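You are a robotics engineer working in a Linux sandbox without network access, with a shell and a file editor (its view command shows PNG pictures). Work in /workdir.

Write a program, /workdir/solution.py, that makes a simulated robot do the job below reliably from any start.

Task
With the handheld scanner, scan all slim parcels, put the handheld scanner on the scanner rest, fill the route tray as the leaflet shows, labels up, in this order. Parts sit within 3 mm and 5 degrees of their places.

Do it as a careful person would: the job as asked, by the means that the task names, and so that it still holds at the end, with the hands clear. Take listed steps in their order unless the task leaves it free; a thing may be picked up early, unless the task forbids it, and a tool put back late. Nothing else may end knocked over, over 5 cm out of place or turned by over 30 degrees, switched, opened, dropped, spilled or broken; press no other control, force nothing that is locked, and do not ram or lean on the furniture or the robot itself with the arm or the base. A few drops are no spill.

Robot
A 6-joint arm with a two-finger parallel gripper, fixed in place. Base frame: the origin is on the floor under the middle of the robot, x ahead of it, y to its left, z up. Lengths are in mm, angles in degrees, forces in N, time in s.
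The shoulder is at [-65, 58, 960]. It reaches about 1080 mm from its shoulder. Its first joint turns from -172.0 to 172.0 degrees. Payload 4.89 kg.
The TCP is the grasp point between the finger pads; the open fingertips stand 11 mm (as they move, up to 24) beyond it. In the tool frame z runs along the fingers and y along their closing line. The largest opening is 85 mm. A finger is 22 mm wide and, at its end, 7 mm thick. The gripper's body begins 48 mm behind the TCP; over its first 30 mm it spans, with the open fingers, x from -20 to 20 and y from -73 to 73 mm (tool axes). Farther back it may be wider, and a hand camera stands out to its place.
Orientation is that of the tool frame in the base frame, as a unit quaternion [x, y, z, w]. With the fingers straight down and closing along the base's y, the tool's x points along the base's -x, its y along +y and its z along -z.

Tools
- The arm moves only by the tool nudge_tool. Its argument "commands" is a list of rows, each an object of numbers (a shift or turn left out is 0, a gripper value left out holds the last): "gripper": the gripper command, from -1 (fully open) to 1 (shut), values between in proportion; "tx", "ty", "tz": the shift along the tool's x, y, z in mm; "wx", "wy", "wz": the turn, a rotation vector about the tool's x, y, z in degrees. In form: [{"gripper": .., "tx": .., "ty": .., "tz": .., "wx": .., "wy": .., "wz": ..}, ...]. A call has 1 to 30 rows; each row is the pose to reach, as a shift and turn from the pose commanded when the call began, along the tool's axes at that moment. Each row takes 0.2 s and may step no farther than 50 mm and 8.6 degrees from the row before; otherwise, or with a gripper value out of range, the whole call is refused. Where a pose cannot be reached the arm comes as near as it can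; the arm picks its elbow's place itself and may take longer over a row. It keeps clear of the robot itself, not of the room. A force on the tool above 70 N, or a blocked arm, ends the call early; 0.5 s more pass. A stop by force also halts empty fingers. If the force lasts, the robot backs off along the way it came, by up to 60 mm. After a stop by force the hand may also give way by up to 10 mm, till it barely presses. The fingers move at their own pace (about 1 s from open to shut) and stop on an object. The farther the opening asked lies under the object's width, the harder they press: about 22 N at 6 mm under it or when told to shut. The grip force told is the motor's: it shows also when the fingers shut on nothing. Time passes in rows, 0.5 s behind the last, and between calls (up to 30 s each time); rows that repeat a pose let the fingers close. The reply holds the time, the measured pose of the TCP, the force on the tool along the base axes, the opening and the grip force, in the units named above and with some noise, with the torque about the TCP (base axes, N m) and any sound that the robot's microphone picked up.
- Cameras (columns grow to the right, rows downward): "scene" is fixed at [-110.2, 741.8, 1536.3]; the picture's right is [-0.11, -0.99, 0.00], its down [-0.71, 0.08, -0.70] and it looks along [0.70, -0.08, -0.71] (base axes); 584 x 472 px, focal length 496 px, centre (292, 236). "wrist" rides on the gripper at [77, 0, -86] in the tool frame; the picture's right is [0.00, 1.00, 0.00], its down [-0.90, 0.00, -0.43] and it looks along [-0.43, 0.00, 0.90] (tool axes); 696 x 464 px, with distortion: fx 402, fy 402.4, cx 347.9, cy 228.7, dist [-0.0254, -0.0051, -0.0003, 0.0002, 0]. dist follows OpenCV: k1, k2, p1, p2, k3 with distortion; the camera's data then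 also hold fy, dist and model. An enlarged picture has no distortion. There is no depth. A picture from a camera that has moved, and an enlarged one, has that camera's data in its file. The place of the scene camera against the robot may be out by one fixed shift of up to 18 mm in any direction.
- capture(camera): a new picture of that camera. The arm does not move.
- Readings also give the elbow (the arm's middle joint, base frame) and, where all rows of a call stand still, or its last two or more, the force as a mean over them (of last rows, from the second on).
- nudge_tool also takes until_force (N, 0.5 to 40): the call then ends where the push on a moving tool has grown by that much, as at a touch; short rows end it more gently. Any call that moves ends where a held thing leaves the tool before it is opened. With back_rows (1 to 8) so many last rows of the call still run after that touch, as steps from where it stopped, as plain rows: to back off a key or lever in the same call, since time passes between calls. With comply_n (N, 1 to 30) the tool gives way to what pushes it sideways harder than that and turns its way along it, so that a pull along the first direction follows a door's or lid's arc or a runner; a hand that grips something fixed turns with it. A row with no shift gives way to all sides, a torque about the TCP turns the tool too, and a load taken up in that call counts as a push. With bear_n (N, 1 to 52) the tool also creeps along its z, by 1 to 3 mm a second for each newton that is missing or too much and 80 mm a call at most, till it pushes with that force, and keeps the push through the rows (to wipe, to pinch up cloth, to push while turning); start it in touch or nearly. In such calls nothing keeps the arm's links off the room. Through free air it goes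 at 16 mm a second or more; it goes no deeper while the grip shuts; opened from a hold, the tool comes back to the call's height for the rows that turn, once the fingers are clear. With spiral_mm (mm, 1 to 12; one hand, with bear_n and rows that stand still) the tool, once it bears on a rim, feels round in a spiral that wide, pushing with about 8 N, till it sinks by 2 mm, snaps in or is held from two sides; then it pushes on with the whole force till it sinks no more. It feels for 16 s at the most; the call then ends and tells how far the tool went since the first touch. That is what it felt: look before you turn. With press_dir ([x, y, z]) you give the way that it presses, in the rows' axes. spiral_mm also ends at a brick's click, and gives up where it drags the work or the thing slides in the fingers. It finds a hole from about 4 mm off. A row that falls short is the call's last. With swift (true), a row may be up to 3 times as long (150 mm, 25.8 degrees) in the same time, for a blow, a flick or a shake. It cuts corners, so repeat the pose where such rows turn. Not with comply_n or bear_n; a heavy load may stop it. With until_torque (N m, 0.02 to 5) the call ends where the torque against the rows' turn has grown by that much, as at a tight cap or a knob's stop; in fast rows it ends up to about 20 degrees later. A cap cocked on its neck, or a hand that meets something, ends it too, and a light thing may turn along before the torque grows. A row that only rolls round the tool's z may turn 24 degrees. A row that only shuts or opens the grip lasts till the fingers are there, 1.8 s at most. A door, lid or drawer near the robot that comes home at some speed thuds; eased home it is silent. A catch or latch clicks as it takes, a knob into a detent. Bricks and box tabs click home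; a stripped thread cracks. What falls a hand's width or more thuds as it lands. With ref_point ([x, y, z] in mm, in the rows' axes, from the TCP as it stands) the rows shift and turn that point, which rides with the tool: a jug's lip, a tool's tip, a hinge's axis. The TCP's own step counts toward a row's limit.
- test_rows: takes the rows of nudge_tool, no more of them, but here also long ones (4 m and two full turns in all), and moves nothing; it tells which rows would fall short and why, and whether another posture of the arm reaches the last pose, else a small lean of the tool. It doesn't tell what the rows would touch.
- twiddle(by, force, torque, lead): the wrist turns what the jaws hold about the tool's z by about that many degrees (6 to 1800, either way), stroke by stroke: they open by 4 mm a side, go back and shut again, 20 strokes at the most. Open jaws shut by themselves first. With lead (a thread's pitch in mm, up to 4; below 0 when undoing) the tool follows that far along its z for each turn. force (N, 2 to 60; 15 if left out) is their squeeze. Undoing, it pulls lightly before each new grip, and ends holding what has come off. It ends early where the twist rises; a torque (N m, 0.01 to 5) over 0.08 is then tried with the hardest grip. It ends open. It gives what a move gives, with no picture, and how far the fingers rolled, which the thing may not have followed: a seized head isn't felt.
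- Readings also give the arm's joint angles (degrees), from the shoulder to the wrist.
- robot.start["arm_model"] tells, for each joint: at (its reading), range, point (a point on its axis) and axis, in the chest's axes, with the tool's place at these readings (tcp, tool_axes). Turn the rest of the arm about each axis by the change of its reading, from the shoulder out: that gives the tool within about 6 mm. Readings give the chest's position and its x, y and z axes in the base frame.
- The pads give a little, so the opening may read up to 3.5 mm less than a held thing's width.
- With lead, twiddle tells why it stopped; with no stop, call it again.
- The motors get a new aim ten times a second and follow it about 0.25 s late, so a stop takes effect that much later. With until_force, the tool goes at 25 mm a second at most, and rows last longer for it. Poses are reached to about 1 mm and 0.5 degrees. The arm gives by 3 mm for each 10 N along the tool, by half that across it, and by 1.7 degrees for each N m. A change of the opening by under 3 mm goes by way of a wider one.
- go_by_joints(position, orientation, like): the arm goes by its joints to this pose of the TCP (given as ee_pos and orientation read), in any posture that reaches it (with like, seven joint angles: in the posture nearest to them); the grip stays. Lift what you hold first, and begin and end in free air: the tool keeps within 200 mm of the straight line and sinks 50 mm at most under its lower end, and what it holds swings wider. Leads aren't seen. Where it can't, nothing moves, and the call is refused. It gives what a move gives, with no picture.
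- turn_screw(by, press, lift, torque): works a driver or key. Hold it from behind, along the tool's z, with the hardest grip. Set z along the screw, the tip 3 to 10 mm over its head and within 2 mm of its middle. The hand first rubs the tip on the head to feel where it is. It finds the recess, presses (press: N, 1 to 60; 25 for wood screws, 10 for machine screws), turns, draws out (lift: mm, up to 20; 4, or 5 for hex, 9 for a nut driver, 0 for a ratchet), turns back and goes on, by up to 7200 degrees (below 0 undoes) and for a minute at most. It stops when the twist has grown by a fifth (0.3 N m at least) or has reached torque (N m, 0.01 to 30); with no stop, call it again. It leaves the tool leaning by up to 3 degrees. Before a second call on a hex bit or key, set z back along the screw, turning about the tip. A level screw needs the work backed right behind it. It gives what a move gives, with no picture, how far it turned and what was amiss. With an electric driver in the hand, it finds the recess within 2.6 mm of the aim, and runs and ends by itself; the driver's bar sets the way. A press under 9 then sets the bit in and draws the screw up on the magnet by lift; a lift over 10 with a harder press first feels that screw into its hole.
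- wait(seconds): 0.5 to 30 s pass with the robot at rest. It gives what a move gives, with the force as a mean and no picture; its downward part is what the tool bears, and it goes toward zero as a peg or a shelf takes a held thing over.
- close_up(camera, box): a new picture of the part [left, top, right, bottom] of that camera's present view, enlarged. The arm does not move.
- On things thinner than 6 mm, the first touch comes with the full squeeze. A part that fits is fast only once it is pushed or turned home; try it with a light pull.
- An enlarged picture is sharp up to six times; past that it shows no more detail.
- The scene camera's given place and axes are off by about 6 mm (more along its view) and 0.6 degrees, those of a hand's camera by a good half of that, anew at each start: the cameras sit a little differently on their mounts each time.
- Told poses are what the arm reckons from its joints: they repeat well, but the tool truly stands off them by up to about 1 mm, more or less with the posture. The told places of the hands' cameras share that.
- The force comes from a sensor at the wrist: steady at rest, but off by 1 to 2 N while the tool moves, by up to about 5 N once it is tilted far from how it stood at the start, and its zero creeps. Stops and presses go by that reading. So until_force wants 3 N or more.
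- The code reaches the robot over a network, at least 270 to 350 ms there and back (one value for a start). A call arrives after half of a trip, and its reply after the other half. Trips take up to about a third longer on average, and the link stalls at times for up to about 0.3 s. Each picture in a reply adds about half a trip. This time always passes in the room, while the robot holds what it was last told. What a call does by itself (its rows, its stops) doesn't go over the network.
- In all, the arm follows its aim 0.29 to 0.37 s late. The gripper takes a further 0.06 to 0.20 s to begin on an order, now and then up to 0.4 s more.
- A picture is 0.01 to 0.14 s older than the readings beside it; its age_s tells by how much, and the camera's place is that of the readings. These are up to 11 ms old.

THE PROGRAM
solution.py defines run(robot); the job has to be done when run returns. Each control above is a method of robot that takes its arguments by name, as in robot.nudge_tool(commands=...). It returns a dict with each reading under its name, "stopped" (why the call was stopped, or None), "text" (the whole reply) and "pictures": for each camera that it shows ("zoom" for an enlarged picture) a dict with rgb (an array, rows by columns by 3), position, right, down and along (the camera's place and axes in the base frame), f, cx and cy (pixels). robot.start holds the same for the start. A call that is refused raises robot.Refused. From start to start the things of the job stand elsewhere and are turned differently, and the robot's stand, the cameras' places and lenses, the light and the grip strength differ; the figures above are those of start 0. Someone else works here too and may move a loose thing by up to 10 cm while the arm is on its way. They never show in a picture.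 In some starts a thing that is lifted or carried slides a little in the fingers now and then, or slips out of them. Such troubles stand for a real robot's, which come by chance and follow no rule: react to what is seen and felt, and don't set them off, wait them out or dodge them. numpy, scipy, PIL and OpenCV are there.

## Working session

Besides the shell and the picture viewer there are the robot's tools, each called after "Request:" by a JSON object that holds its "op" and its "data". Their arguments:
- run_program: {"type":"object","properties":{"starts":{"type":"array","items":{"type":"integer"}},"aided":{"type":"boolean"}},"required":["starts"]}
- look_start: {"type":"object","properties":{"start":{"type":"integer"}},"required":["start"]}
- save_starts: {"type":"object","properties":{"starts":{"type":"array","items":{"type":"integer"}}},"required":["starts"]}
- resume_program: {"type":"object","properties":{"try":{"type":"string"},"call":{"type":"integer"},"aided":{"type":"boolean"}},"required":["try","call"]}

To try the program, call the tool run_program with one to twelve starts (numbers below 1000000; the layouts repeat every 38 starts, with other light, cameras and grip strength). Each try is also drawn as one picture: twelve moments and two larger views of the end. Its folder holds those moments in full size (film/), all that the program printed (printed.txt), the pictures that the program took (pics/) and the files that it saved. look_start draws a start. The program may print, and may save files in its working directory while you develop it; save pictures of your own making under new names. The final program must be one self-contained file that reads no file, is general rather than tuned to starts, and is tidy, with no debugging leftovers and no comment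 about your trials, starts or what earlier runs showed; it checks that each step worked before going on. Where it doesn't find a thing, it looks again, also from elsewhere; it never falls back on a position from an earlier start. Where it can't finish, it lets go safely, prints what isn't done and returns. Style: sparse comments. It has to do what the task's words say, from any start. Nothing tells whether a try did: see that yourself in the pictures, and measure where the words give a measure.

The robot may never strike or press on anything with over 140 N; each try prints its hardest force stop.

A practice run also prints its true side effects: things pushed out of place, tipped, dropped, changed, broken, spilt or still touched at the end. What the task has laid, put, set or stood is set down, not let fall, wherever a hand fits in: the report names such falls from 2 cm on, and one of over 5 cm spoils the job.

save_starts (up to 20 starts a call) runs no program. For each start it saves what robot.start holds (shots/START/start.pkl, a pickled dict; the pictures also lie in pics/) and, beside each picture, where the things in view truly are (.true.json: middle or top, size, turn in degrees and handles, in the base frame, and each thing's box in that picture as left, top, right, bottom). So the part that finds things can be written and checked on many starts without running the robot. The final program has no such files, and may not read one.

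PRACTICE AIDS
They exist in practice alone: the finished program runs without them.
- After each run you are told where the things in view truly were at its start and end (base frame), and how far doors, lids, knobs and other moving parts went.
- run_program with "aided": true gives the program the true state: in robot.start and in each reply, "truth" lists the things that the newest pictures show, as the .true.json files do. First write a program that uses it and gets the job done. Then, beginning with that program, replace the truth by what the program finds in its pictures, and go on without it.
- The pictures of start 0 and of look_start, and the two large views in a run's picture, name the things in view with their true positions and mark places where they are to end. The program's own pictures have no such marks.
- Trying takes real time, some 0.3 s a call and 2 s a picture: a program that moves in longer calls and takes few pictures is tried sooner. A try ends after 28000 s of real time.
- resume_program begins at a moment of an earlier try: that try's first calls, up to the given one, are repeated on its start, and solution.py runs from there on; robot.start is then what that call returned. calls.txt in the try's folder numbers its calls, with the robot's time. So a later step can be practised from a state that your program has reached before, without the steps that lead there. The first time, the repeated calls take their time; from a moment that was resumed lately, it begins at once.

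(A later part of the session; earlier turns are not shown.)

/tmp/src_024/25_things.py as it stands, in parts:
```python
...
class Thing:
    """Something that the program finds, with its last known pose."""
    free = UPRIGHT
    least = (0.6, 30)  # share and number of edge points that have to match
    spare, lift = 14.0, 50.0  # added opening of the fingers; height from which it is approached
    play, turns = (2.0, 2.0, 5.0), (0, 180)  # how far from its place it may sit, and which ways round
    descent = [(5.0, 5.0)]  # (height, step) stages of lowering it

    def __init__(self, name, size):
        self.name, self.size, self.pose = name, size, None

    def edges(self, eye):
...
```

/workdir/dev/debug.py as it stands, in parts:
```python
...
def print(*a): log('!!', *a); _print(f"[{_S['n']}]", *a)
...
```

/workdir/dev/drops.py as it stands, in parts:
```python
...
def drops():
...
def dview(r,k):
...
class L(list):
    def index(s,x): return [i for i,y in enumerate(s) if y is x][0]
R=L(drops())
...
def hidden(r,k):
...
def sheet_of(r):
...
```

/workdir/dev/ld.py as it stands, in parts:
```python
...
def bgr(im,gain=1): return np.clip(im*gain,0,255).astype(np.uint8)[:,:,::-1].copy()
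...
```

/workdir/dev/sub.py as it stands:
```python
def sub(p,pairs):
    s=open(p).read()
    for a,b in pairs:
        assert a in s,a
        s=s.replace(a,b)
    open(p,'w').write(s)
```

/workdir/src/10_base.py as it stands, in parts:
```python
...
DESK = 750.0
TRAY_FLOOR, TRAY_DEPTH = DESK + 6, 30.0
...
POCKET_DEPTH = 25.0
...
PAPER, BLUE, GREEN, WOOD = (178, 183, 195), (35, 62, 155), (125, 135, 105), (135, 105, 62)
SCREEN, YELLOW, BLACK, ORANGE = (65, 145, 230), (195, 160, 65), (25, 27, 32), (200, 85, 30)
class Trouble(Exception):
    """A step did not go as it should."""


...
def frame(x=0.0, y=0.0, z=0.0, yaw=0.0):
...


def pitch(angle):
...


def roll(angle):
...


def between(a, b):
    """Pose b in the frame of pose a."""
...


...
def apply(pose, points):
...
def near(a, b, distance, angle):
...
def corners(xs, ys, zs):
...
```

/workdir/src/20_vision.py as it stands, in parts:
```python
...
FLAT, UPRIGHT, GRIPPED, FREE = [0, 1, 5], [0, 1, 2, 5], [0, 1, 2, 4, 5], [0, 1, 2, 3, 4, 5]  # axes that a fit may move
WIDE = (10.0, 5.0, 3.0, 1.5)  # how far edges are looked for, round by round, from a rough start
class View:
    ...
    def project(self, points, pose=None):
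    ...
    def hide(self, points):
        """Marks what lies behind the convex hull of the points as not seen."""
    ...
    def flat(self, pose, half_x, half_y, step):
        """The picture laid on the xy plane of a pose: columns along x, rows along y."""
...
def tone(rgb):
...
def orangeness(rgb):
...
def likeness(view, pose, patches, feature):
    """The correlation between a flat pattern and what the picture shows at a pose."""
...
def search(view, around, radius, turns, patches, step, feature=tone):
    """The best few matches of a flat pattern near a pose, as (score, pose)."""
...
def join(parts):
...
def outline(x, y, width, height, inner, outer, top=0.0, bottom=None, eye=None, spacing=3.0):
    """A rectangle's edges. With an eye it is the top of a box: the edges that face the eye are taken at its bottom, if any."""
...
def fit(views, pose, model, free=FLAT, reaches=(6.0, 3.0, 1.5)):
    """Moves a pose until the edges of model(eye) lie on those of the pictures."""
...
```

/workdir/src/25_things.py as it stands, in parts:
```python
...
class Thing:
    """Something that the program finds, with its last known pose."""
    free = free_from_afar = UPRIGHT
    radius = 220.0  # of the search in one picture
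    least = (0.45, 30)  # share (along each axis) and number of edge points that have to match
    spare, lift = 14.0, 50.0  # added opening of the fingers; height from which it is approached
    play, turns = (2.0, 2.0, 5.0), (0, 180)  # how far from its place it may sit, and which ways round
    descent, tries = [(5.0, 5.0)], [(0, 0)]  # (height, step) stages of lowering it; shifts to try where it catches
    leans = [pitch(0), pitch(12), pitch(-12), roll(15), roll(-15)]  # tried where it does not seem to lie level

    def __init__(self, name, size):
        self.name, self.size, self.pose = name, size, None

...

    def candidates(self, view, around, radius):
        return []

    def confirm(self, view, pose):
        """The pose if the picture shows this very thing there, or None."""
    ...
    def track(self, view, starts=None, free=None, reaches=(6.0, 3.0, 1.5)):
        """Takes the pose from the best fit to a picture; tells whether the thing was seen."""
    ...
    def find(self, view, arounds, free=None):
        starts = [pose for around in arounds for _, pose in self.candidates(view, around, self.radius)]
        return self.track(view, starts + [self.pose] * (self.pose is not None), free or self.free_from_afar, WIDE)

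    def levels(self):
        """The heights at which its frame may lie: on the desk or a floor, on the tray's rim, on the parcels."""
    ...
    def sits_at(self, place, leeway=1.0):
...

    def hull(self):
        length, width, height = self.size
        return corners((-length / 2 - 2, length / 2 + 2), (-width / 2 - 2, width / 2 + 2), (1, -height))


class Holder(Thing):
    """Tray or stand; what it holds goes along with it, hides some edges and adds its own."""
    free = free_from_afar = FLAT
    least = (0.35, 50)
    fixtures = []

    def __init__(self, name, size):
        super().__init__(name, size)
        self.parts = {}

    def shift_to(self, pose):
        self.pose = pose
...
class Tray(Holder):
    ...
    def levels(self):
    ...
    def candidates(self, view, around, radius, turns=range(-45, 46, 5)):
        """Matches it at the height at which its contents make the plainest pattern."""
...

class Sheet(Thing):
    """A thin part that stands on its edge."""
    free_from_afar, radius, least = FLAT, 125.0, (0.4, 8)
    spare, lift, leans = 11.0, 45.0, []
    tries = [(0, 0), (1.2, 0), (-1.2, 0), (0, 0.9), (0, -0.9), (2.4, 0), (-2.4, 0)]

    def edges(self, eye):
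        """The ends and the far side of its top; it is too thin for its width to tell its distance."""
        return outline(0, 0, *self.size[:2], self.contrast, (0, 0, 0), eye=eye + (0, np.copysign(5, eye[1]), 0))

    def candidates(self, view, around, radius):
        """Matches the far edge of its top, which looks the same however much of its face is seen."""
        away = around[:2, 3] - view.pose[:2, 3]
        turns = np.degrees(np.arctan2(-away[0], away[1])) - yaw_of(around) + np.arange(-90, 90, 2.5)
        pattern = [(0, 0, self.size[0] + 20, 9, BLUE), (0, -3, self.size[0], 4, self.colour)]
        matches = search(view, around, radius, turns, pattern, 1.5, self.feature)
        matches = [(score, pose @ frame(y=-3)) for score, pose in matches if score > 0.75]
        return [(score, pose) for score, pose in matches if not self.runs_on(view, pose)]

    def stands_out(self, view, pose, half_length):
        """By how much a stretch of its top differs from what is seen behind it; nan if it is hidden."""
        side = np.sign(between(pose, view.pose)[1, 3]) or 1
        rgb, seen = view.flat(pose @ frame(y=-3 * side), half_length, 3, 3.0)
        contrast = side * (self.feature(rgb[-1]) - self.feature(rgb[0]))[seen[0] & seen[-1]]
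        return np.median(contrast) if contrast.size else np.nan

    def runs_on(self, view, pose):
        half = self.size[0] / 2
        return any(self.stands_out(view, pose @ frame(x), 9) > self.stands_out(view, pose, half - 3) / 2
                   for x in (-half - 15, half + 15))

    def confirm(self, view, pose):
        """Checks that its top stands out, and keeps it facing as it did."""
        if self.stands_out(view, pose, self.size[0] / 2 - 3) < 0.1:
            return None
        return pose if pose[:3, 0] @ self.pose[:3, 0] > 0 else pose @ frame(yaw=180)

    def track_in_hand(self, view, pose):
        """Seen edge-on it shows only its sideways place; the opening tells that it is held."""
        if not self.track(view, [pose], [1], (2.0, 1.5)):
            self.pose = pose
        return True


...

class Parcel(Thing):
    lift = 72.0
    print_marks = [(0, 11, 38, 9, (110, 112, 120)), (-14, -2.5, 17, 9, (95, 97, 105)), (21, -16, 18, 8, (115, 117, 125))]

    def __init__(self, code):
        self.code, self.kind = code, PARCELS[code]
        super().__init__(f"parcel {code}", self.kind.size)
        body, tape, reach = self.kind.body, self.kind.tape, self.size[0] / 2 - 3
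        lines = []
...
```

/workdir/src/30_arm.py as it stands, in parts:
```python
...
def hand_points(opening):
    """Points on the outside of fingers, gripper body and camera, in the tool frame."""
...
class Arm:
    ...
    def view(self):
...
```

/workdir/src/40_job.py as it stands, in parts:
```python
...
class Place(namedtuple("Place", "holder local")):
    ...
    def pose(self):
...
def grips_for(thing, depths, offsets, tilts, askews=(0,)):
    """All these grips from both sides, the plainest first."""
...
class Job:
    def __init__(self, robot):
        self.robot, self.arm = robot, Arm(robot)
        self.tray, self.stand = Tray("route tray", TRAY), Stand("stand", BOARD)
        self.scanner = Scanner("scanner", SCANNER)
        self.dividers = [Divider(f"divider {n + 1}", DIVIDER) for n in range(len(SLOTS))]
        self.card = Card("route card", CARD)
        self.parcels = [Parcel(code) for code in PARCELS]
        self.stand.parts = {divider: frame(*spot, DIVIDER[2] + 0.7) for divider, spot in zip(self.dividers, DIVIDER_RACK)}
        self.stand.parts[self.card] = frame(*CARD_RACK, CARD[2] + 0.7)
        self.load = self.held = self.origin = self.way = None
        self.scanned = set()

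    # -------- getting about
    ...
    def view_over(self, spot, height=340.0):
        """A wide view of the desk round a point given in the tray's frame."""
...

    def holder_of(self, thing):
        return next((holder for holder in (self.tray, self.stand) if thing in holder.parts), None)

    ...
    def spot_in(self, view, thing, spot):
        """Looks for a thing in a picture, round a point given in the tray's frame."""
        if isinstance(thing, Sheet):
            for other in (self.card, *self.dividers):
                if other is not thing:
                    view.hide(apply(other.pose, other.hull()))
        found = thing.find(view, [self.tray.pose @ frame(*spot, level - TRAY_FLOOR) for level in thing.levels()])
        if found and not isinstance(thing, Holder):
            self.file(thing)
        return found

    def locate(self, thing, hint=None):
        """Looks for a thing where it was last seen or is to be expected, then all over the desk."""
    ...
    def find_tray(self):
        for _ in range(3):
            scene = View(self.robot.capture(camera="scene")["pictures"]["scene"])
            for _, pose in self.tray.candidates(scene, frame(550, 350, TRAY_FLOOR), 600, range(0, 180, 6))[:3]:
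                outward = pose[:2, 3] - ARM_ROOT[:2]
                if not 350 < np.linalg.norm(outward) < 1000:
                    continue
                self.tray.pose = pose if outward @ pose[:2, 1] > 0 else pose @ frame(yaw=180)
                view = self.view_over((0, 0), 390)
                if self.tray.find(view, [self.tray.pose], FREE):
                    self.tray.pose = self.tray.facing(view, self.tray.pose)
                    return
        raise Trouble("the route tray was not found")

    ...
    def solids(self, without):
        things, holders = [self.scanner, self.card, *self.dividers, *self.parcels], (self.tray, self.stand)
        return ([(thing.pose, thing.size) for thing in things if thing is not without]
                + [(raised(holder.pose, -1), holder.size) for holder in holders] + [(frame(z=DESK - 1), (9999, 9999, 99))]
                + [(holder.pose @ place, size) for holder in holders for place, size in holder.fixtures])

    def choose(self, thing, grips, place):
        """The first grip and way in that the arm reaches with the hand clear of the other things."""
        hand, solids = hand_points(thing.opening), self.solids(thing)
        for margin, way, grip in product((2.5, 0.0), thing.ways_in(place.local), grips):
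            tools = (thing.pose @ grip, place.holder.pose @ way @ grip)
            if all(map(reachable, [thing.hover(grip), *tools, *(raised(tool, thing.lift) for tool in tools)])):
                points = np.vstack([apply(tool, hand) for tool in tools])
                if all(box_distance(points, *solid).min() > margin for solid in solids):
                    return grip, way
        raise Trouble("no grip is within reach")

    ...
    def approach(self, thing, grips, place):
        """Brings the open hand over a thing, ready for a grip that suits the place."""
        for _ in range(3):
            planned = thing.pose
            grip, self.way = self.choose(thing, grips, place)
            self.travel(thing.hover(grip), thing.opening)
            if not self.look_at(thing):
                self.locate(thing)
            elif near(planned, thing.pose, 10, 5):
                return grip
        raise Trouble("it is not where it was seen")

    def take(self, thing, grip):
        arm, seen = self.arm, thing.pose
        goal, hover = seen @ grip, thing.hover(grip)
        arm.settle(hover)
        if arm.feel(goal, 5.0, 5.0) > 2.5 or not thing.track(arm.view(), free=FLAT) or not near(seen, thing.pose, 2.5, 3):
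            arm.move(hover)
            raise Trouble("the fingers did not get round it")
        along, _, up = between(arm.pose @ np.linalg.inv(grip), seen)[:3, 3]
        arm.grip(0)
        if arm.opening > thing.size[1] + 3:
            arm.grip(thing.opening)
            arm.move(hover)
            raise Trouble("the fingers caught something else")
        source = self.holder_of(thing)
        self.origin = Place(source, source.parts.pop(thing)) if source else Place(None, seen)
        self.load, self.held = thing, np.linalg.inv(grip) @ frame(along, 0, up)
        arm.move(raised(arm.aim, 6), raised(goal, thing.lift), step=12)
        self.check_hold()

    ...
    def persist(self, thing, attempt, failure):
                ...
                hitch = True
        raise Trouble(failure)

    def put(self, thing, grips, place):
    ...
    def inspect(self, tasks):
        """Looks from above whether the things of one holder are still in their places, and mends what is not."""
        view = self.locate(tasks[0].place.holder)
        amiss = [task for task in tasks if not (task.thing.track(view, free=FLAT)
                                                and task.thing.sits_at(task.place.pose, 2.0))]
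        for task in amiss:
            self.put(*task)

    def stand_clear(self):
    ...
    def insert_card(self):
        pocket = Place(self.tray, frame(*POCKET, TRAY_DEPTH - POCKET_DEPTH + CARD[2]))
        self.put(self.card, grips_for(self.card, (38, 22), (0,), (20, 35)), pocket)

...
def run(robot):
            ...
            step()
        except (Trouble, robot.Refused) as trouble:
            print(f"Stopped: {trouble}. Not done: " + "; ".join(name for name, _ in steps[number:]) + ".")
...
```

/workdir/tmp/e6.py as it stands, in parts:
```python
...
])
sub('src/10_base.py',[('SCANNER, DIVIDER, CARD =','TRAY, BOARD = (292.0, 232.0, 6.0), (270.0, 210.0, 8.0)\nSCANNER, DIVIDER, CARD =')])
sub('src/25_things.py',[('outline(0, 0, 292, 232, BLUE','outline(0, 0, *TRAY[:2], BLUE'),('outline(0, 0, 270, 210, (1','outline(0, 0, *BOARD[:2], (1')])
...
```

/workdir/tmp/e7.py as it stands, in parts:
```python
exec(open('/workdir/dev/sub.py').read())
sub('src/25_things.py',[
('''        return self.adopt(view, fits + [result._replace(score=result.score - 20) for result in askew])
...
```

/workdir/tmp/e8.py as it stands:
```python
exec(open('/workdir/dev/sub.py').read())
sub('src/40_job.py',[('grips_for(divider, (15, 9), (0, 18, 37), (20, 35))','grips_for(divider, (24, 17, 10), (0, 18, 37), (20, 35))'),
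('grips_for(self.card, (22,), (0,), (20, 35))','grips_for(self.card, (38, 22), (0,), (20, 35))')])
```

```bash
cd /workdir && cat > tmp/e.py <<'E'
exec(open('/workdir/dev/sub.py').read())
s=open('src/25_things.py').read()
a=s.index('class Sheet(Thing):'); b=s.index('class Parcel(Thing):')
s=s[:a]+'''class Sheet(Thing):
    """A thin part that stands on its edge, unless it has fallen."""
    radius, least = 160.0, (0.4, 8)
    spare, lift, leans = 11.0, 45.0, []
    tries = [(0, 0), (1.2, 0), (-1.2, 0), (0, 0.9), (0, -0.9), (2.4, 0), (-2.4, 0)]

    def edges(self, eye):
        """The ends and the far side of its top; it is too thin for its width to tell its distance."""
        return outline(0, 0, *self.size[:2], self.contrast, (0, 0, 0), eye=eye + (0, np.copysign(5, eye[1]), 0))

    def silhouette(self, eye):
        return silhouette(self.size, eye, self.colour, BLUE)

    def guesses(self, view, around):
        """The ways in which it may lie wherever a picture shows a patch of its colour."""
        eye, length = view.pose[:3, 3], self.size[0]
        for width, rests in self.rests.items():
            pattern = [(0, 0, length + 20, width + 15, BLUE), (0, 0, length, width, self.colour)]
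            matches = search(view, around, self.radius, range(-90, 90, 4), pattern, 2.5, self.feature)
            for (score, pose), (*heights, lean) in product(matches, rests):
                if score > 0.45:
                    rays = apply(pose, [(-length / 2, 0, 0), (length / 2, 0, 0)]) - eye
                    ends = eye + rays * ((DESK + np.array(heights) - eye[2]) / rays[:, 2])[:, None]
                    x, y, z = ends[1] - ends[0]
                    yield (frame(*ends.mean(0), np.degrees(np.arctan2(y, x))) @ pitch(-np.degrees(np.arctan2(z, np.hypot(x, y))))
                           @ roll(lean) @ frame(z=self.size[2] / 2))

    def find_in_two(self, views, around):
        fits = [fit(views, start, self.silhouette, FREE, WIDE) for start in (self.pose, *self.guesses(views[0], around))]
        self.fits = fits
        best = max(fits, key=lambda result: result.score if result.share > 0.4 else -np.inf)
        if best.share > 0.4 and best.score > 0.6 * best.count:
            self.pose = self.facing(self.right_way_up(views, best.pose))
            return True
        return False

    def turned(self, turn):
        return frame(z=-self.size[2] / 2) @ turn @ frame(z=self.size[2] / 2)

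    def right_way_up(self, views, pose):
        return pose if pose[2, 2] > 0 else pose @ self.turned(pitch(180))

    def facing(self, pose):
        return pose if pose[:3, 1] @ self.pose[:3, 1] > 0 else pose @ frame(yaw=180)

    def confirm(self, view, pose):
        """Checks that its top stands out from what is seen behind it."""
        side = np.sign(between(pose, view.pose)[1, 3]) or 1
        rgb, seen = view.flat(pose @ frame(y=-3 * side), self.size[0] / 2 - 3, 3, 3.0)
        contrast = side * (self.feature(rgb[-1]) - self.feature(rgb[0]))[seen[0] & seen[-1]]
        return None if contrast.size and np.median(contrast) < 0.1 else pose

    def track_in_hand(self, view, pose):
        """Seen edge-on it shows only its sideways place; the opening tells that it is held."""
        if not self.track(view, [pose], [1], (2.0, 1.5)):
            self.pose = pose
        return True


class Divider(Sheet):
    colour, contrast, feature = PAPER, (0.3, 0.3, 0.9), staticmethod(whiteness)
    lift, play = 60.0, (3.5, 3.0, 3.0)
    descent = [(TRAY_DEPTH + 4, 4.0), (TRAY_DEPTH - 10, 1.0)]
    rests = {12: [(21, 21, 0), (23, 57, 0), (57, 23, 0), (8, 8, 90), (8, 42, 90), (42, 8, 90), (38, 38, 90)]}


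class Card(Sheet):
    colour, contrast, feature = ORANGE, (0.75, -0.6, -0.2), staticmethod(orangeness)
    play, turns = (3.5, 6.5, 4.0), (0,)
    descent = [(POCKET_DEPTH + 4, 4.0), (POCKET_DEPTH - 8, 1.0)]
    rests = {24: [(43, 43, 0), (28, 58, 0), (58, 28, 0)], 68: [(8, 8, 90), (22, 22, 65), (22, 22, -65), (38, 38, 90)]}

    def ways_in(self, place):
        """Where the pocket is too far for an upright hand, the card goes in leaning and then slides home."""
        above_mouth = self.size[2] - POCKET_DEPTH + 4
        return [place @ frame(z=-above_mouth) @ roll(lean) @ frame(z=above_mouth) for lean in range(9)]


'''+s[b:]
open('src/25_things.py','w').write(s)
E
cp -r src tmp/src_before_finder; python3 tmp/e.py; cat > tmp/b2.py <<'E'
exec(open('/workdir/dev/drops.py').read())
K=[int(a) for a in sys.argv[1]]
for i,r in enumerate(R):
    if sys.argv[2] not in r['name']: continue
    t=r['truth']; V=[hidden(r,k) for k in K]; T=r['tray']; x,y=between(T,r['guess'])[:2,3]; t0=time.time()
    th=sheet_of(r); ok=th.find_in_two(V,T@frame(x,min(y,35),30))
    fs=sorted(th.fits,key=lambda f:-f.score*(f.share>0) if f.share>0 else 1e9)
    mid=lambda p: apply(p,[0,0,-th.size[2]/2])
    good=[f for f in fs if np.linalg.norm(mid(f.pose)-t['centre'])<3]
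    d=lambda f: f"sh {f.share:.2f} n {f.count} sc {f.score} e {np.round(mid(f.pose)-t['centre'],1)} tilt {np.degrees(np.arccos(abs(f.pose[2,2]))):.0f}"
    print(' '.join(f"{i} t{int(t['tilt'])} {ok} {len(good)}/{len(fs)} {d(fs[0])} {'| good '+d(good[0]) if good and good[0] is not fs[0] else ''} {time.time()-t0:.0f}s".split()))
E
(python3 tmp/b2.py 01 div > tmp/o1 &  python3 tmp/b2.py 01 card > tmp/o2; wait); cat tmp/o1 tmp/o2
```

```text
0 t19 True 3/43 sh 0.92 n 194 sc 176 e [-0.1 -1.1 -0.7] tilt 19 4s
1 t16 True 3/36 sh 0.95 n 203 sc 194 e [-0.7 -1.3 -0.3] tilt 16 3s
2 t23 True 3/36 sh 0.96 n 204 sc 196 e [-70.5 10. -11.7] tilt 16 | good sh 0.96 n 174 sc 173 e [-0.1 -1.9 -0. ] tilt 23 3s
4 t12 True 4/43 sh 0.93 n 141 sc 138 e [-0.1 -0.7 -0.1] tilt 12 3s
5 t90 True 2/43 sh 0.96 n 207 sc 202 e [-1. -1. 0.7] tilt 88 3s
7 t91 True 2/36 sh 0.97 n 205 sc 198 e [0.5 0.2 1. ] tilt 86 3s
8 t0 True 3/29 sh 0.96 n 175 sc 169 e [-0.2 0.9 -0.9] tilt 1 2s
10 t14 True 3/29 sh 1.00 n 208 sc 208 e [-0.6 -0.7 1.4] tilt 15 2s
11 t83 True 1/43 sh 1.00 n 212 sc 212 e [-63. 9.2 9.2] tilt 14 | good sh 0.98 n 211 sc 210 e [ 0.4 -0.1 -0.6] tilt 86 3s
12 t15 True 3/43 sh 1.00 n 165 sc 165 e [ 0.2 -1.5 -0.3] tilt 15 3s
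13 t14 True 3/43 sh 1.00 n 212 sc 212 e [ 15.7 -114.3 5.8] tilt 16 | good sh 0.97 n 207 sc 202 e [-0.6 -1.8 0.8] tilt 15 3s
15 t16 True 3/43 sh 0.94 n 200 sc 188 e [0.1 0.1 0.6] tilt 17 3s
16 t13 True 3/36 sh 1.00 n 212 sc 212 e [-0.5 0.2 0.3] tilt 13 3s
17 t13 True 0/43 sh 1.00 n 212 sc 212 e [-120.3 83.1 -0.3] tilt 13 3s
18 t24 True 1/43 sh 0.82 n 199 sc 190 e [ 0.8 -0.1 -1.2] tilt 25 3s
20 t0 True 2/36 sh 1.00 n 212 sc 212 e [ 0.3 -1.2 -0.2] tilt 1 3s
21 t12 True 3/36 sh 0.98 n 211 sc 210 e [ 0.5 -0.6 -0.6] tilt 12 3s
23 t91 True 1/43 sh 0.97 n 206 sc 200 e [ 1.6 -0.4 -0.7] tilt 87 3s
24 t14 True 3/43 sh 0.83 n 195 sc 178 e [-0.6 0.3 1.1] tilt 15 3s
25 t89 True 1/43 sh 0.99 n 170 sc 169 e [ 1.1 -0.7 -1.4] tilt 88 3s
26 t11 True 4/43 sh 0.96 n 166 sc 159 e [-149.2 159.3 -17.2] tilt 14 | good sh 0.71 n 177 sc 148 e [ 0. -1. -1.8] tilt 14 3s
28 t17 True 4/43 sh 0.97 n 206 sc 200 e [-0.2 0.3 0.7] tilt 17 3s
29 t20 True 3/43 sh 0.94 n 203 sc 194 e [-51.9 -27.6 -3. ] tilt 17 | good sh 0.88 n 189 sc 166 e [-0.1 0.6 0. ] tilt 20 3s
31 t18 True 4/36 sh 0.89 n 201 sc 193 e [-1.7 -0.6 0.2] tilt 19 2s
32 t13 True 3/43 sh 0.99 n 210 sc 208 e [-1.8 -0.8 -0.4] tilt 13 3s
34 t0 True 3/43 sh 0.99 n 184 sc 183 e [-0.8 0.1 -0.3] tilt 1 3s
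35 t13 True 6/36 sh 0.99 n 210 sc 208 e [-0.7 -0.3 0.7] tilt 13 2s
36 t17 True 1/43 sh 0.85 n 205 sc 198 e [ -31.9 -106.8 -20.9] tilt 1 | good sh 0.54 n 170 sc 152 e [-1.1 0.8 0.1] tilt 17 3s
38 t13 True 3/36 sh 0.96 n 204 sc 196 e [ 1.5 -0.8 -0.1] tilt 13 2s
39 t18 True 3/15 sh 0.88 n 202 sc 197 e [ 2.4 -0.3 -1.3] tilt 18 1s
3 t90 True 3/18 sh 0.87 n 160 sc 136 e [ 0.7 -0.9 0.4] tilt 88 2s
6 t90 False 0/4 sh 0.18 n 55 sc -74 e [-12.9 44. 91.7] tilt 11 1s
9 t90 True 9/31 sh 0.84 n 165 sc 146 e [0.1 0.7 0. ] tilt 88 2s
14 t90 True 4/27 sh 0.94 n 173 sc 162 e [-0.1 -1.2 -0.1] tilt 90 2s
19 t2 True 1/7 sh 0.84 n 155 sc 126 e [ 2.3 1.3 -0.9] tilt 2 1s
22 t90 False 0/1 sh 0.29 n 57 sc -70 e [ 3.5 -3. 85.5] tilt 11 1s
27 t90 False 0/18 sh 0.57 n 93 sc 21 e [ 122.7 -124.6 -28. ] tilt 87 2s
30 t27 False 0/1 sh 0.00 n 40 sc -104 e [ 9.5 76.7 20.4] tilt 8 1s
33 t90 True 4/24 sh 0.87 n 127 sc 115 e [-2.4 -0.6 0.2] tilt 88 2s
37 t90 True 0/17 sh 0.74 n 139 sc 94 e [-7. 1. 18.6] tilt 72 2s
40 t81 True 8/31 sh 0.96 n 176 sc 168 e [ 2.3 -0.2 -0.2] tilt 81 2s
```

```bash
cd /workdir && cat > tmp/c.py <<'E'
exec(open('/workdir/dev/drops.py').read())
ims=[]
for i in (6,22,27,30,37):
    r=R[i]
    for k in (0,1):
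        v=dview(r,k); u=v.project(np.array(r['truth']['centre'])).astype(int)
        im=np.pad(bgr(v.rgb),((150,150),(150,150),(0,0)))
        ims.append(cv2.resize(im[u[1]+150-100:u[1]+150+100,u[0]+150-100:u[0]+150+100],None,fx=1.5,fy=1.5))
cv2.imwrite('tmp/m.png',np.vstack([np.hstack(ims[k::2]) for k in (0,1)]))
E
python3 tmp/c.py
```

```text
(no output)
```

View /workdir/tmp/m.png

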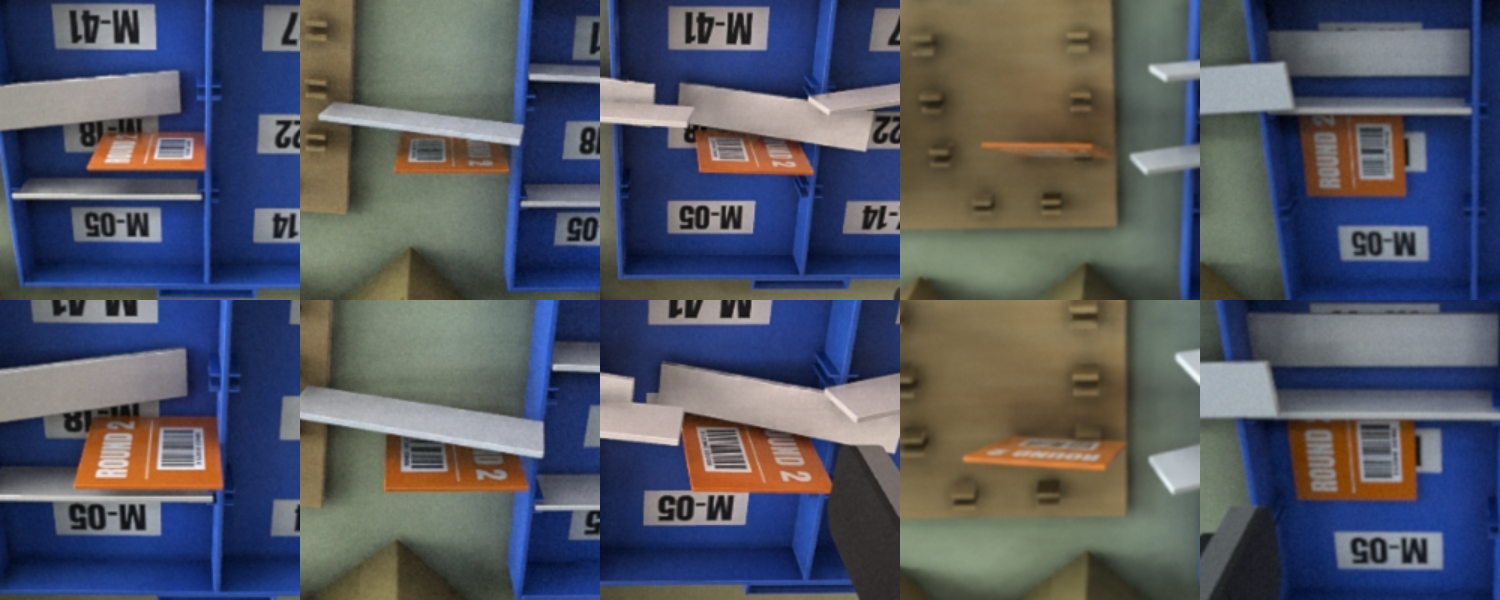

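```bash
cd /workdir && cat > tmp/e.py <<'E'
exec(open('/workdir/dev/sub.py').read())
sub('src/25_things.py',[
("range(-90, 90, 4), pattern, 2.5, self.feature)\n            for (score","range(-90, 90, 4), pattern, 2.5, self.unprinted)\n            for (score"),
("    def guesses(self, view, around):","""    def unprinted(self, rgb):
        return cv2.morphologyEx(self.feature(rgb), cv2.MORPH_CLOSE, np.ones((self.print_cells,) * 2))

    def guesses(self, view, around):"""),
("""        fits = [fit(views, start, self.silhouette, FREE, WIDE) for start in (self.pose, *self.guesses(views[0], around))]
""","""        starts = [self.pose] + [start for view in views for start in self.guesses(view, around)]
        fits = [fit(views, start, self.silhouette, FREE, WIDE) for start in starts]
"""),
("    rests = {12:","    print_cells = 1\n    rests = {12:"),
("    rests = {24: [(43, 43, 0), (28, 58, 0), (58, 28, 0)], 68:","    print_cells = 13\n    rests = {30: [(41, 41, 0), (33, 65, 0), (65, 33, 0)], 68:"),
])
E
python3 tmp/e.py; python3 tmp/b2.py 01 card
```

```text
3 t90 False 0/85 sh 0.65 n 48 sc 24 e [-81.4 152.5 18.5] tilt 86 14s
6 t90 False 0/85 sh 0.61 n 57 sc 16 e [ 24.6 295.2 -33.4] tilt 82 14s
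9 t90 False 0/85 sh 0.68 n 59 sc 30 e [-103.3 183.5 15.3] tilt 80 14s
14 t90 False 0/85 sh 0.56 n 61 sc 10 e [109.4 205.7 26.2] tilt 89 14s
19 t2 False 0/85 sh 0.48 n 61 sc 13 e [-122.6 219.6 -50.8] tilt 60 13s
22 t90 True 0/85 sh 0.79 n 111 sc 75 e [-110.7 108. 2.9] tilt 88 13s
27 t90 True 0/85 sh 0.72 n 58 sc 36 e [ -7.5 154.8 -36.3] tilt 82 14s
30 t27 False 0/85 sh 0.57 n 109 sc 34 e [-173.8 119.5 -16.1] tilt 89 13s
33 t90 False 0/85 sh 0.61 n 46 sc 19 e [-3.2 83.8 7. ] tilt 81 14s
37 t90 False 0/85 sh 0.32 n 44 sc -4 e [-107.9 250.7 7.4] tilt 63 14s
40 t81 False 0/85 sh 0.59 n 112 sc 40 e [-257.5 70. 35.6] tilt 83 14s
```

```bash
cd /workdir && cat > tmp/e.py <<'E'
s=open('src/25_things.py').read()
a=s.index('class Sheet(Thing):'); b=s.index('class Parcel(Thing):')
s=s[:a]+'''class Sheet(Thing):
    """A thin part that stands on its edge, unless it has fallen."""
    least = (0.4, 8)
    spare, lift, leans = 11.0, 45.0, []
    tries = [(0, 0), (1.2, 0), (-1.2, 0), (0, 0.9), (0, -0.9), (2.4, 0), (-2.4, 0)]

    def edges(self, eye):
        """The ends and the far side of its top; it is too thin for its width to tell its distance."""
        return outline(0, 0, *self.size[:2], self.contrast, (0, 0, 0), eye=eye + (0, np.copysign(5, eye[1]), 0))

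    def confirm(self, view, pose):
        """Checks that its top stands out from what is seen behind it."""
        side = np.sign(between(pose, view.pose)[1, 3]) or 1
        rgb, seen = view.flat(pose @ frame(y=-3 * side), self.size[0] / 2 - 3, 3, 3.0)
        contrast = side * (self.feature(rgb[-1]) - self.feature(rgb[0]))[seen[0] & seen[-1]]
        return None if contrast.size and np.median(contrast) < 0.1 else pose

    def track_in_hand(self, view, pose):
        """Seen edge-on it shows only its sideways place; the opening tells that it is held."""
        if not self.track(view, [pose], [1], (2.0, 1.5)):
            self.pose = pose
        return True

    def silhouette(self, eye):
        return silhouette(self.size, eye, self.colour, BLUE)

    def turned(self, pose, turn):
        """A pose turned about the sheet's middle."""
        return pose @ frame(z=-self.size[2] / 2) @ turn @ frame(z=self.size[2] / 2)

    def find_in_two(self, views, around):
        """Finds it however it lies, by its outline in two pictures."""
        fits = [fit(views, start, self.silhouette, FREE, WIDE) for start in [self.pose, *self.guesses(views, around)]]
        self.fits = fits
        best = max(fits, key=lambda result: result.score if result.share > 0.4 else -np.inf)
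        if best.share <= 0.4 or best.score < max(40, 0.5 * best.count):
            return False
        self.pose = self.right_way_up(views, best.pose)
        return True


class Divider(Sheet):
    colour, contrast, feature = PAPER, (0.3, 0.3, 0.9), staticmethod(whiteness)
    lift, play = 60.0, (3.5, 3.0, 3.0)
    descent = [(TRAY_DEPTH + 4, 4.0), (TRAY_DEPTH - 10, 1.0)]
    rests = [(21, 21, 0), (23, 57, 0), (57, 23, 0), (8, 8, 90), (8, 42, 90), (42, 8, 90), (38, 38, 90)]  # heights of its ends, lean

    def guesses(self, views, around):
        """The ways in which it may rest wherever the first picture shows a white strip."""
        eye, (length, _, height) = views[0].pose[:3, 3], self.size
        pattern = [(0, 0, length + 20, 27, BLUE), (0, 0, length, 12, PAPER)]
        strips = [pose for score, pose in search(views[0], around, 160, range(-90, 90, 4), pattern, 2.5, whiteness) if score > 0.45]
        for strip, (*heights, lean) in product(strips, self.rests):
            rays = apply(strip, [(-length / 2, 0, 0), (length / 2, 0, 0)]) - eye
            ends = eye + rays * ((DESK + np.array(heights) - eye[2]) / rays[:, 2])[:, None]
            x, y, z = ends[1] - ends[0]
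            yaw, slope = np.degrees([np.arctan2(y, x), np.arctan2(z, np.hypot(x, y))])
            yield frame(*ends.mean(0), yaw) @ pitch(-slope) @ roll(lean) @ frame(z=height / 2)

    def right_way_up(self, views, pose):
        return pose if pose[2, 2] > 0 else self.turned(pose, pitch(180))


class Card(Sheet):
    colour, contrast, feature = ORANGE, (0.75, -0.6, -0.2), staticmethod(orangeness)
    play, turns = (3.5, 6.5, 4.0), (0,)
    descent = [(POCKET_DEPTH + 4, 4.0), (POCKET_DEPTH - 8, 1.0)]
    pattern = [(0, 0, 66, 70, ORANGE), (0, 19.5, 57, 16, (190, 140, 120)), (0, -16, 42, 25, (140, 140, 145))]

    def ways_in(self, place):
        """Where the pocket is too far for an upright hand, the card goes in leaning and then slides home."""
        above_mouth = self.size[2] - POCKET_DEPTH + 4
        return [place @ frame(z=-above_mouth) @ roll(lean) @ frame(z=above_mouth) for lean in range(9)]

    def guesses(self, views, around):
        """The poses that best cover the largest orange patch of each picture."""
        patches = []
        for view in views:
            orange = cv2.morphologyEx(np.uint8(orangeness(view.rgb)[..., 0] > 0.45) & view.clear, cv2.MORPH_CLOSE, np.ones((9, 9)))
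            contours, _ = cv2.findContours(orange, cv2.RETR_EXTERNAL, cv2.CHAIN_APPROX_SIMPLE)
            if not contours:
                return []
            patches.append(np.float32(cv2.convexHull(max(contours, key=cv2.contourArea))))
        middle = least_squares(lambda point: np.concatenate([view.project(point) - cv2.minAreaRect(patch)[0]
                                                             for view, patch in zip(views, patches)]), around[:3, 3]).x

        def misfit(pose):
            shapes = [cv2.convexHull(np.float32(view.project(apply(pose, self.hull(0))))) for view in views]
            return sum(cv2.contourArea(shape) - 2 * cv2.intersectConvexConvex(shape, patch)[0] for shape, patch in zip(shapes, patches))

        poses = [frame(*middle, yaw) @ roll(lean) @ pitch(turn) @ frame(z=self.size[2] / 2)
                 for yaw, lean, turn in product(range(0, 180, 10), range(-90, 90, 15), range(0, 90, 15))]
        return [self.turned(pose, pitch(turn)) for pose in sorted(poses, key=misfit)[:20] for turn in (0, 90)]

    def right_way_up(self, views, pose):
        """Goes by its print, and keeps it facing as it did."""
        pose = pose if pose[:3, 1] @ self.pose[:3, 1] > 0 else pose @ frame(yaw=180)
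        face = frame(z=-self.size[2] / 2) @ roll(90)
        return max((self.turned(pose, pitch(turn)) for turn in (0, 90, 180, 270)),
                   key=lambda way: likeness(views[-1], way @ face, self.pattern, tone))


'''+s[b:]
s=s.replace('''    def hull(self):
        length, width, height = self.size
        return corners((-length / 2 - 2, length / 2 + 2), (-width / 2 - 2, width / 2 + 2), (1, -height))
''','''    def hull(self, margin=2.0):
        x, y = np.divide(self.size[:2], 2) + margin
        return corners((-x, x), (-y, y), (margin / 2, -self.size[2]))
''')
open('src/25_things.py','w').write(s)
E
python3 tmp/e.py; sed -i 's/{time.time()-t0:.0f}s"/{time.time()-t0:.0f}s up {between(T,th.pose)[:3,2].round(1)} y {between(T,th.pose)[:3,1].round(1)}"/' tmp/b2.py
cat >> dev/drops.py <<'E'
_hidden=hidden
def hidden(r,k):
    v=_hidden(r,k)
    for n,(p,h) in r['others'].items():
        if 'parcel' in n: v.hide(apply(p,Parcel(n[-4:]).hull()))
    return v
E
python3 tmp/b2.py 01 card
```

```text
3 t90 True 20/41 sh 0.87 n 160 sc 136 e [ 0.7 -0.9 0.4] tilt 88 2s up [-0.3 1. -0. ] y [-0. 0. 1.]
6 t90 True 15/41 sh 0.96 n 177 sc 170 e [-0.7 -0.9 -0.7] tilt 90 2s up [1. 0. 0.] y [-0. 1. 0.]
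9 t90 True 40/41 sh 0.84 n 165 sc 146 e [0.1 0.7 0. ] tilt 88 2s up [ 0. 1. -0.] y [0. 0. 1.]
14 t90 True 20/41 sh 0.95 n 175 sc 166 e [-0.1 -1.2 -0.1] tilt 90 2s up [-1. -0.2 -0. ] y [-0. 0. 1.]
19 t2 True 13/41 sh 0.84 n 155 sc 126 e [ 2.3 1.3 -0.9] tilt 2 3s up [-0. -0. 1.] y [0.1 1. 0. ]
22 t90 True 0/41 sh 0.74 n 134 sc 84 e [ 2.4 2. 19.7] tilt 83 3s up [ 1. 0.1 -0.1] y [-0. 0.9 0.5]
27 t90 True 7/41 sh 0.73 n 133 sc 93 e [2.9 2.8 1.6] tilt 88 | good sh 0.64 n 128 sc 82 e [ 0.6 -0.3 -0.4] tilt 90 3s up [-1. -0. 0.] y [-0. 1. 0.2]
30 t27 False 0/1 sh 0.00 n 40 sc -104 e [ 9.5 76.7 20.4] tilt 8 0s up [ 0. -0. 1.] y [-0. 1. 0.]
33 t90 False 0/41 sh 0.54 n 107 sc 49 e [ 7.6 -0.7 -21.4] tilt 61 3s up [-0. 0. 1.] y [ 0. 1. -0.]
37 t90 True 0/41 sh 0.62 n 136 sc 88 e [-3.3 3.8 15.9] tilt 65 3s up [ 1. -0. 0.1] y [-0. 0.4 0.9]
40 t81 True 31/41 sh 0.96 n 176 sc 168 e [ 2.3 -0.2 -0.2] tilt 81 2s up [ 1. -0.1 0.2] y [-0.2 0. 1. ]
```

```bash
cd /workdir && cat > tmp/c.py <<'E'
exec(open('/workdir/dev/drops.py').read())
ims=[]
for i in (6,19,30,33,14,40):
    r=R[i]
    for k in (0,1,2):
        v=hidden(r,k); u=v.project(np.array(r['truth']['centre'])).astype(int)
        im=bgr(v.rgb); im[v.clear==0]//=2
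        im=np.pad(im,((150,150),(150,150),(0,0)))
        ims.append(im[u[1]+150-100:u[1]+150+100,u[0]+150-100:u[0]+150+100])
cv2.imwrite('tmp/m.png',np.vstack([np.hstack(ims[k::3]) for k in (0,1,2)]))
E
python3 tmp/c.py; python3 tmp/b2.py 12 card
```

```text
3 t90 True 21/41 sh 0.87 n 169 sc 154 e [ 0.8 -0.6 0.1] tilt 88 2s up [-0.3 1. -0. ] y [-0. 0. 1.]
6 t90 True 12/41 sh 0.94 n 170 sc 156 e [-0.7 -0.9 -0.7] tilt 90 3s up [1. 0. 0.] y [-0. 1. -0.]
9 t90 True 20/41 sh 0.88 n 170 sc 156 e [ 0.2 0.9 -0.3] tilt 88 2s up [ 0. 1. -0.] y [0. 0. 1.]
14 t90 True 20/41 sh 0.96 n 158 sc 153 e [-0.1 -1. -0.4] tilt 90 3s up [-1. -0.2 -0. ] y [-0. 0. 1.]
19 t2 False 0/41 sh 0.58 n 119 sc 54 e [ 2.8 1.5 -0.6] tilt 3 3s up [ 0. -0. 1.] y [0. 1. 0.]
22 t90 True 0/41 sh 0.81 n 153 sc 122 e [6.8 4.4 0.5] tilt 88 3s up [-0. -0.2 1. ] y [-0. 1. 0.2]
27 t90 True 1/41 sh 0.72 n 137 sc 100 e [ 0.5 -0.3 -0.7] tilt 90 3s up [-1. 0. 0.] y [0. 1. 0.]
30 t27 False 0/41 sh 0.26 n 49 sc -86 e [-14.8 54. 60.7] tilt 5 4s up [ 0. -0. 1.] y [-0. 1. 0.]
33 t90 True 7/41 sh 0.92 n 131 sc 123 e [-2. 0.1 -0.6] tilt 89 2s up [-1. 0.2 -0. ] y [-0. 0. 1.]
37 t90 False 0/41 sh 0.40 n 98 sc 12 e [ 14.7 11.8 -29.1] tilt 22 3s up [-0. -0.1 1. ] y [0. 1. 0.1]
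40 t81 True 30/41 sh 0.90 n 164 sc 144 e [ 1.3 -0.6 0.7] tilt 81 2s up [ 1. -0.1 0.2] y [-0.2 0. 1. ]
```

View /workdir/tmp/m.png

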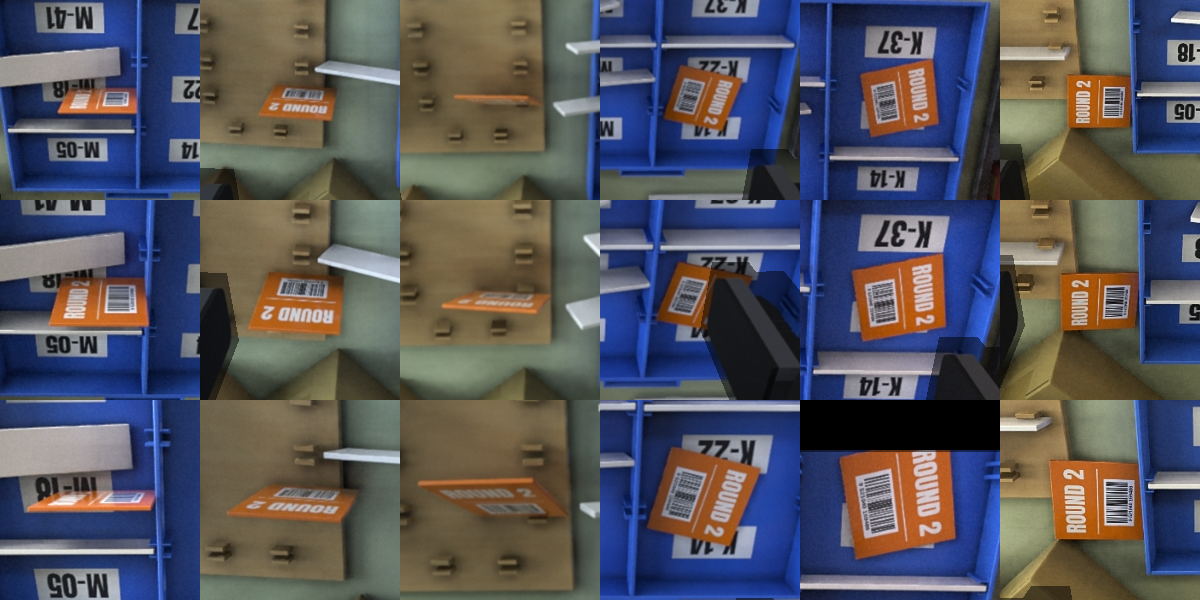

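```bash
cd /workdir && cat > tmp/c.py <<'E'
exec(open('/workdir/dev/drops.py').read())
for i,r in enumerate(R):
    if 'card' not in r['name']: continue
    out=[]
    for k in (0,1):
        v=hidden(r,k); s=tone(v.rgb); o=s[...,0]-s[...,1]
        m=np.zeros(o.shape,np.uint8); u=v.project(np.array(r['truth']['centre'])).astype(int); cv2.circle(m,tuple(map(int,u)),75 if k==0 else 110,1,-1)
        out+=[np.percentile(o[m>0],99.5),np.percentile(o[(m==0)&(v.clear>0)],[98,99.9])]
    print(i,np.hstack(out).round(2))
E
python3 tmp/c.py
```

```text
3 [0.55 0.16 0.3  0.55 0.16 0.22]
6 [0.54 0.18 0.37 0.57 0.15 0.39]
9 [0.58 0.19 0.36 0.58 0.15 0.29]
14 [0.59 0.22 0.39 0.62 0.19 0.44]
19 [0.51 0.14 0.22 0.53 0.14 0.17]
22 [0.48 0.18 0.28 0.55 0.19 0.23]
27 [0.55 0.25 0.3  0.63 0.26 0.3 ]
30 [0.38 0.15 0.25 0.42 0.14 0.18]
33 [0.55 0.17 0.32 0.54 0.16 0.3 ]
37 [0.51 0.15 0.35 0.54 0.11 0.21]
40 [0.58 0.2  0.23 0.58 0.2  0.24]
```

```bash
cd /workdir && cat > tmp/e.py <<'E'
exec(open('/workdir/dev/sub.py').read())
sub('src/25_things.py',[("[..., 0] > 0.45) & view.clear","[..., 0] > 0.32) & view.clear"),
("    radius = 220.0  # of the search in one picture\n",""),
("    def candidates(self, view, around, radius):\n        return []\n\n",""),
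("self.candidates(view, around, self.radius)]","self.candidates(view, around, 220)]"),
("    free = free_from_afar = UPRIGHT\n","    free = UPRIGHT\n"),
("    free = free_from_afar = FLAT\n","    free = FLAT\n"),
("free or self.free_from_afar, WIDE)","free, WIDE)"),
])
sub('src/10_base.py',[('''    """A step did not go as it should."""
''','''    """A step did not go as it should and may be tried again."""


class Failure(Exception):
    """The job cannot go on."""
''')])
sub('src/40_job.py',[
('''        if isinstance(thing, Sheet):
            for other in (self.card, *self.dividers):
                if other is not thing:
                    view.hide(apply(other.pose, other.hull()))
        found = thing.find(view, [self.tray.pose @ frame(*spot, level - TRAY_FLOOR) for level in thing.levels()])
''','''        if isinstance(thing, Sheet):
            views = [view, self.view_over((spot[0], spot[1] - 70), 230)]
            for view, other in product(views, self.others(thing)):
                view.hide(apply(other.pose, other.hull()))
            found = thing.find_in_two(views, self.tray.pose @ frame(*spot, TRAY_DEPTH))
        else:
            found = thing.find(view, [self.tray.pose @ frame(*spot, level - TRAY_FLOOR) for level in thing.levels()])
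'''),
('''    def holder_of(self, thing):''','''    def others(self, thing):
        return [other for other in (self.scanner, self.card, *self.dividers, *self.parcels) if other is not thing]

    def holder_of(self, thing):'''),
('''        things, holders = [self.scanner, self.card, *self.dividers, *self.parcels], (self.tray, self.stand)
        return ([(thing.pose, thing.size) for thing in things if thing is not without]
''','''        holders = (self.tray, self.stand)
        return ([(thing.pose, thing.size) for thing in self.others(without)]
'''),
('''        """The first grip and way in that the arm reaches with the hand clear of the other things."""
        hand, solids = hand_points(thing.opening), self.solids(thing)
''','''        """The first grip and way in that the arm reaches with the hand clear of the other things;
        grips that have just come to nothing go last."""
        hand, solids = hand_points(thing.opening), self.solids(thing)
        grips = sorted(grips, key=lambda grip: sum(near(thing.pose @ grip, tool, 8, 8) for tool in self.vain))
'''),
('''        self.scanned = set()
''','''        self.scanned, self.vain = set(), []
'''),
('''            grip, self.way = self.choose(thing, grips, place)
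''','''            grip, self.way = self.choose(thing, grips, place)
            self.vain.append(planned @ grip)
'''),
('''        source = self.holder_of(thing)
''','''        self.vain.clear()
        source = self.holder_of(thing)
'''),
('''        raise Trouble(failure)
''','''        raise Failure(failure)
'''),
("except (Trouble, robot.Refused) as trouble:","except (Trouble, Failure, robot.Refused) as trouble:"),
('''        view = self.locate(tasks[0].place.holder)
        amiss = [task for task in tasks if not (task.thing.track(view, free=FLAT)
                                                and task.thing.sits_at(task.place.pose, 2.0))]
        for task in amiss:
            self.put(*task)
''','''        for _ in range(3):
            view = self.locate(tasks[0].place.holder)
            amiss = [task for task in tasks if not (task.thing.track(view, free=FLAT) and task.thing.sits_at(task.place.pose, 2.0))]
            takes = self.takes
            for task in amiss:
                self.locate(task.thing)
                self.put(*task)
            if self.takes == takes:
                return
'''),
("self.scanned, self.vain = set(), []","self.scanned, self.vain, self.takes = set(), [], 0"),
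("        self.vain.clear()\n","        self.vain, self.takes = [], self.takes + 1\n"),
("self.put(self.card, grips_for(self.card, (38, 22), (0,), (20, 35)), pocket)",
 "by_a_corner = grips_for(self.card, (22,), (-15, 15), (45,))\n        self.put(self.card, grips_for(self.card, (38, 22), (0,), (20, 35)) + by_a_corner, pocket)"),
])
E
python3 tmp/e.py; python3 tmp/b2.py 01 card
```

```text
3 t90 True 20/41 sh 0.87 n 160 sc 136 e [ 0.7 -0.9 0.4] tilt 88 2s up [-0.3 1. -0. ] y [-0. 0. 1.]
6 t90 True 11/41 sh 0.96 n 179 sc 174 e [-0.7 -0.9 -0.7] tilt 90 3s up [1. 0. 0.] y [-0. 1. 0.]
9 t90 True 39/41 sh 0.84 n 165 sc 146 e [0.1 0.7 0. ] tilt 88 2s up [ 0. 1. -0.] y [0. 0. 1.]
14 t90 True 20/41 sh 0.94 n 174 sc 164 e [-0.1 -1.2 -0.1] tilt 90 2s up [-1. -0.2 -0. ] y [-0. 0. 1.]
19 t2 True 15/41 sh 0.84 n 156 sc 128 e [ 2.3 1.3 -0.9] tilt 2 3s up [-0. -0. 1.] y [0.1 1. 0. ]
22 t90 True 0/41 sh 0.72 n 135 sc 86 e [8.9 6. 1. ] tilt 89 3s up [-1. 0. -0.] y [0. 0.9 0.3]
27 t90 True 8/41 sh 0.73 n 134 sc 95 e [2.9 2.7 1.7] tilt 88 | good sh 0.65 n 127 sc 80 e [ 0.7 -0.2 -0.4] tilt 90 3s up [-1. -0. 0.] y [-0. 1. 0.2]
30 t27 True 4/41 sh 0.67 n 144 sc 104 e [-0.5 -0.4 0.1] tilt 27 3s up [ 0.2 -0.4 0.9] y [0. 0.9 0.4]
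33 t90 False 0/41 sh 0.65 n 108 sc 51 e [ 6.4 -0.2 -23.8] tilt 69 3s up [-0. 0. 1.] y [ 0. 1. -0.]
37 t90 True 0/41 sh 0.85 n 152 sc 120 e [0.9 2.9 4.3] tilt 88 3s up [ 1. -0. 0.] y [-0. 0.2 1. ]
40 t81 True 32/41 sh 0.96 n 176 sc 168 e [ 2.3 -0.2 -0.2] tilt 81 2s up [ 1. -0.1 0.2] y [-0.2 0. 1. ]
```

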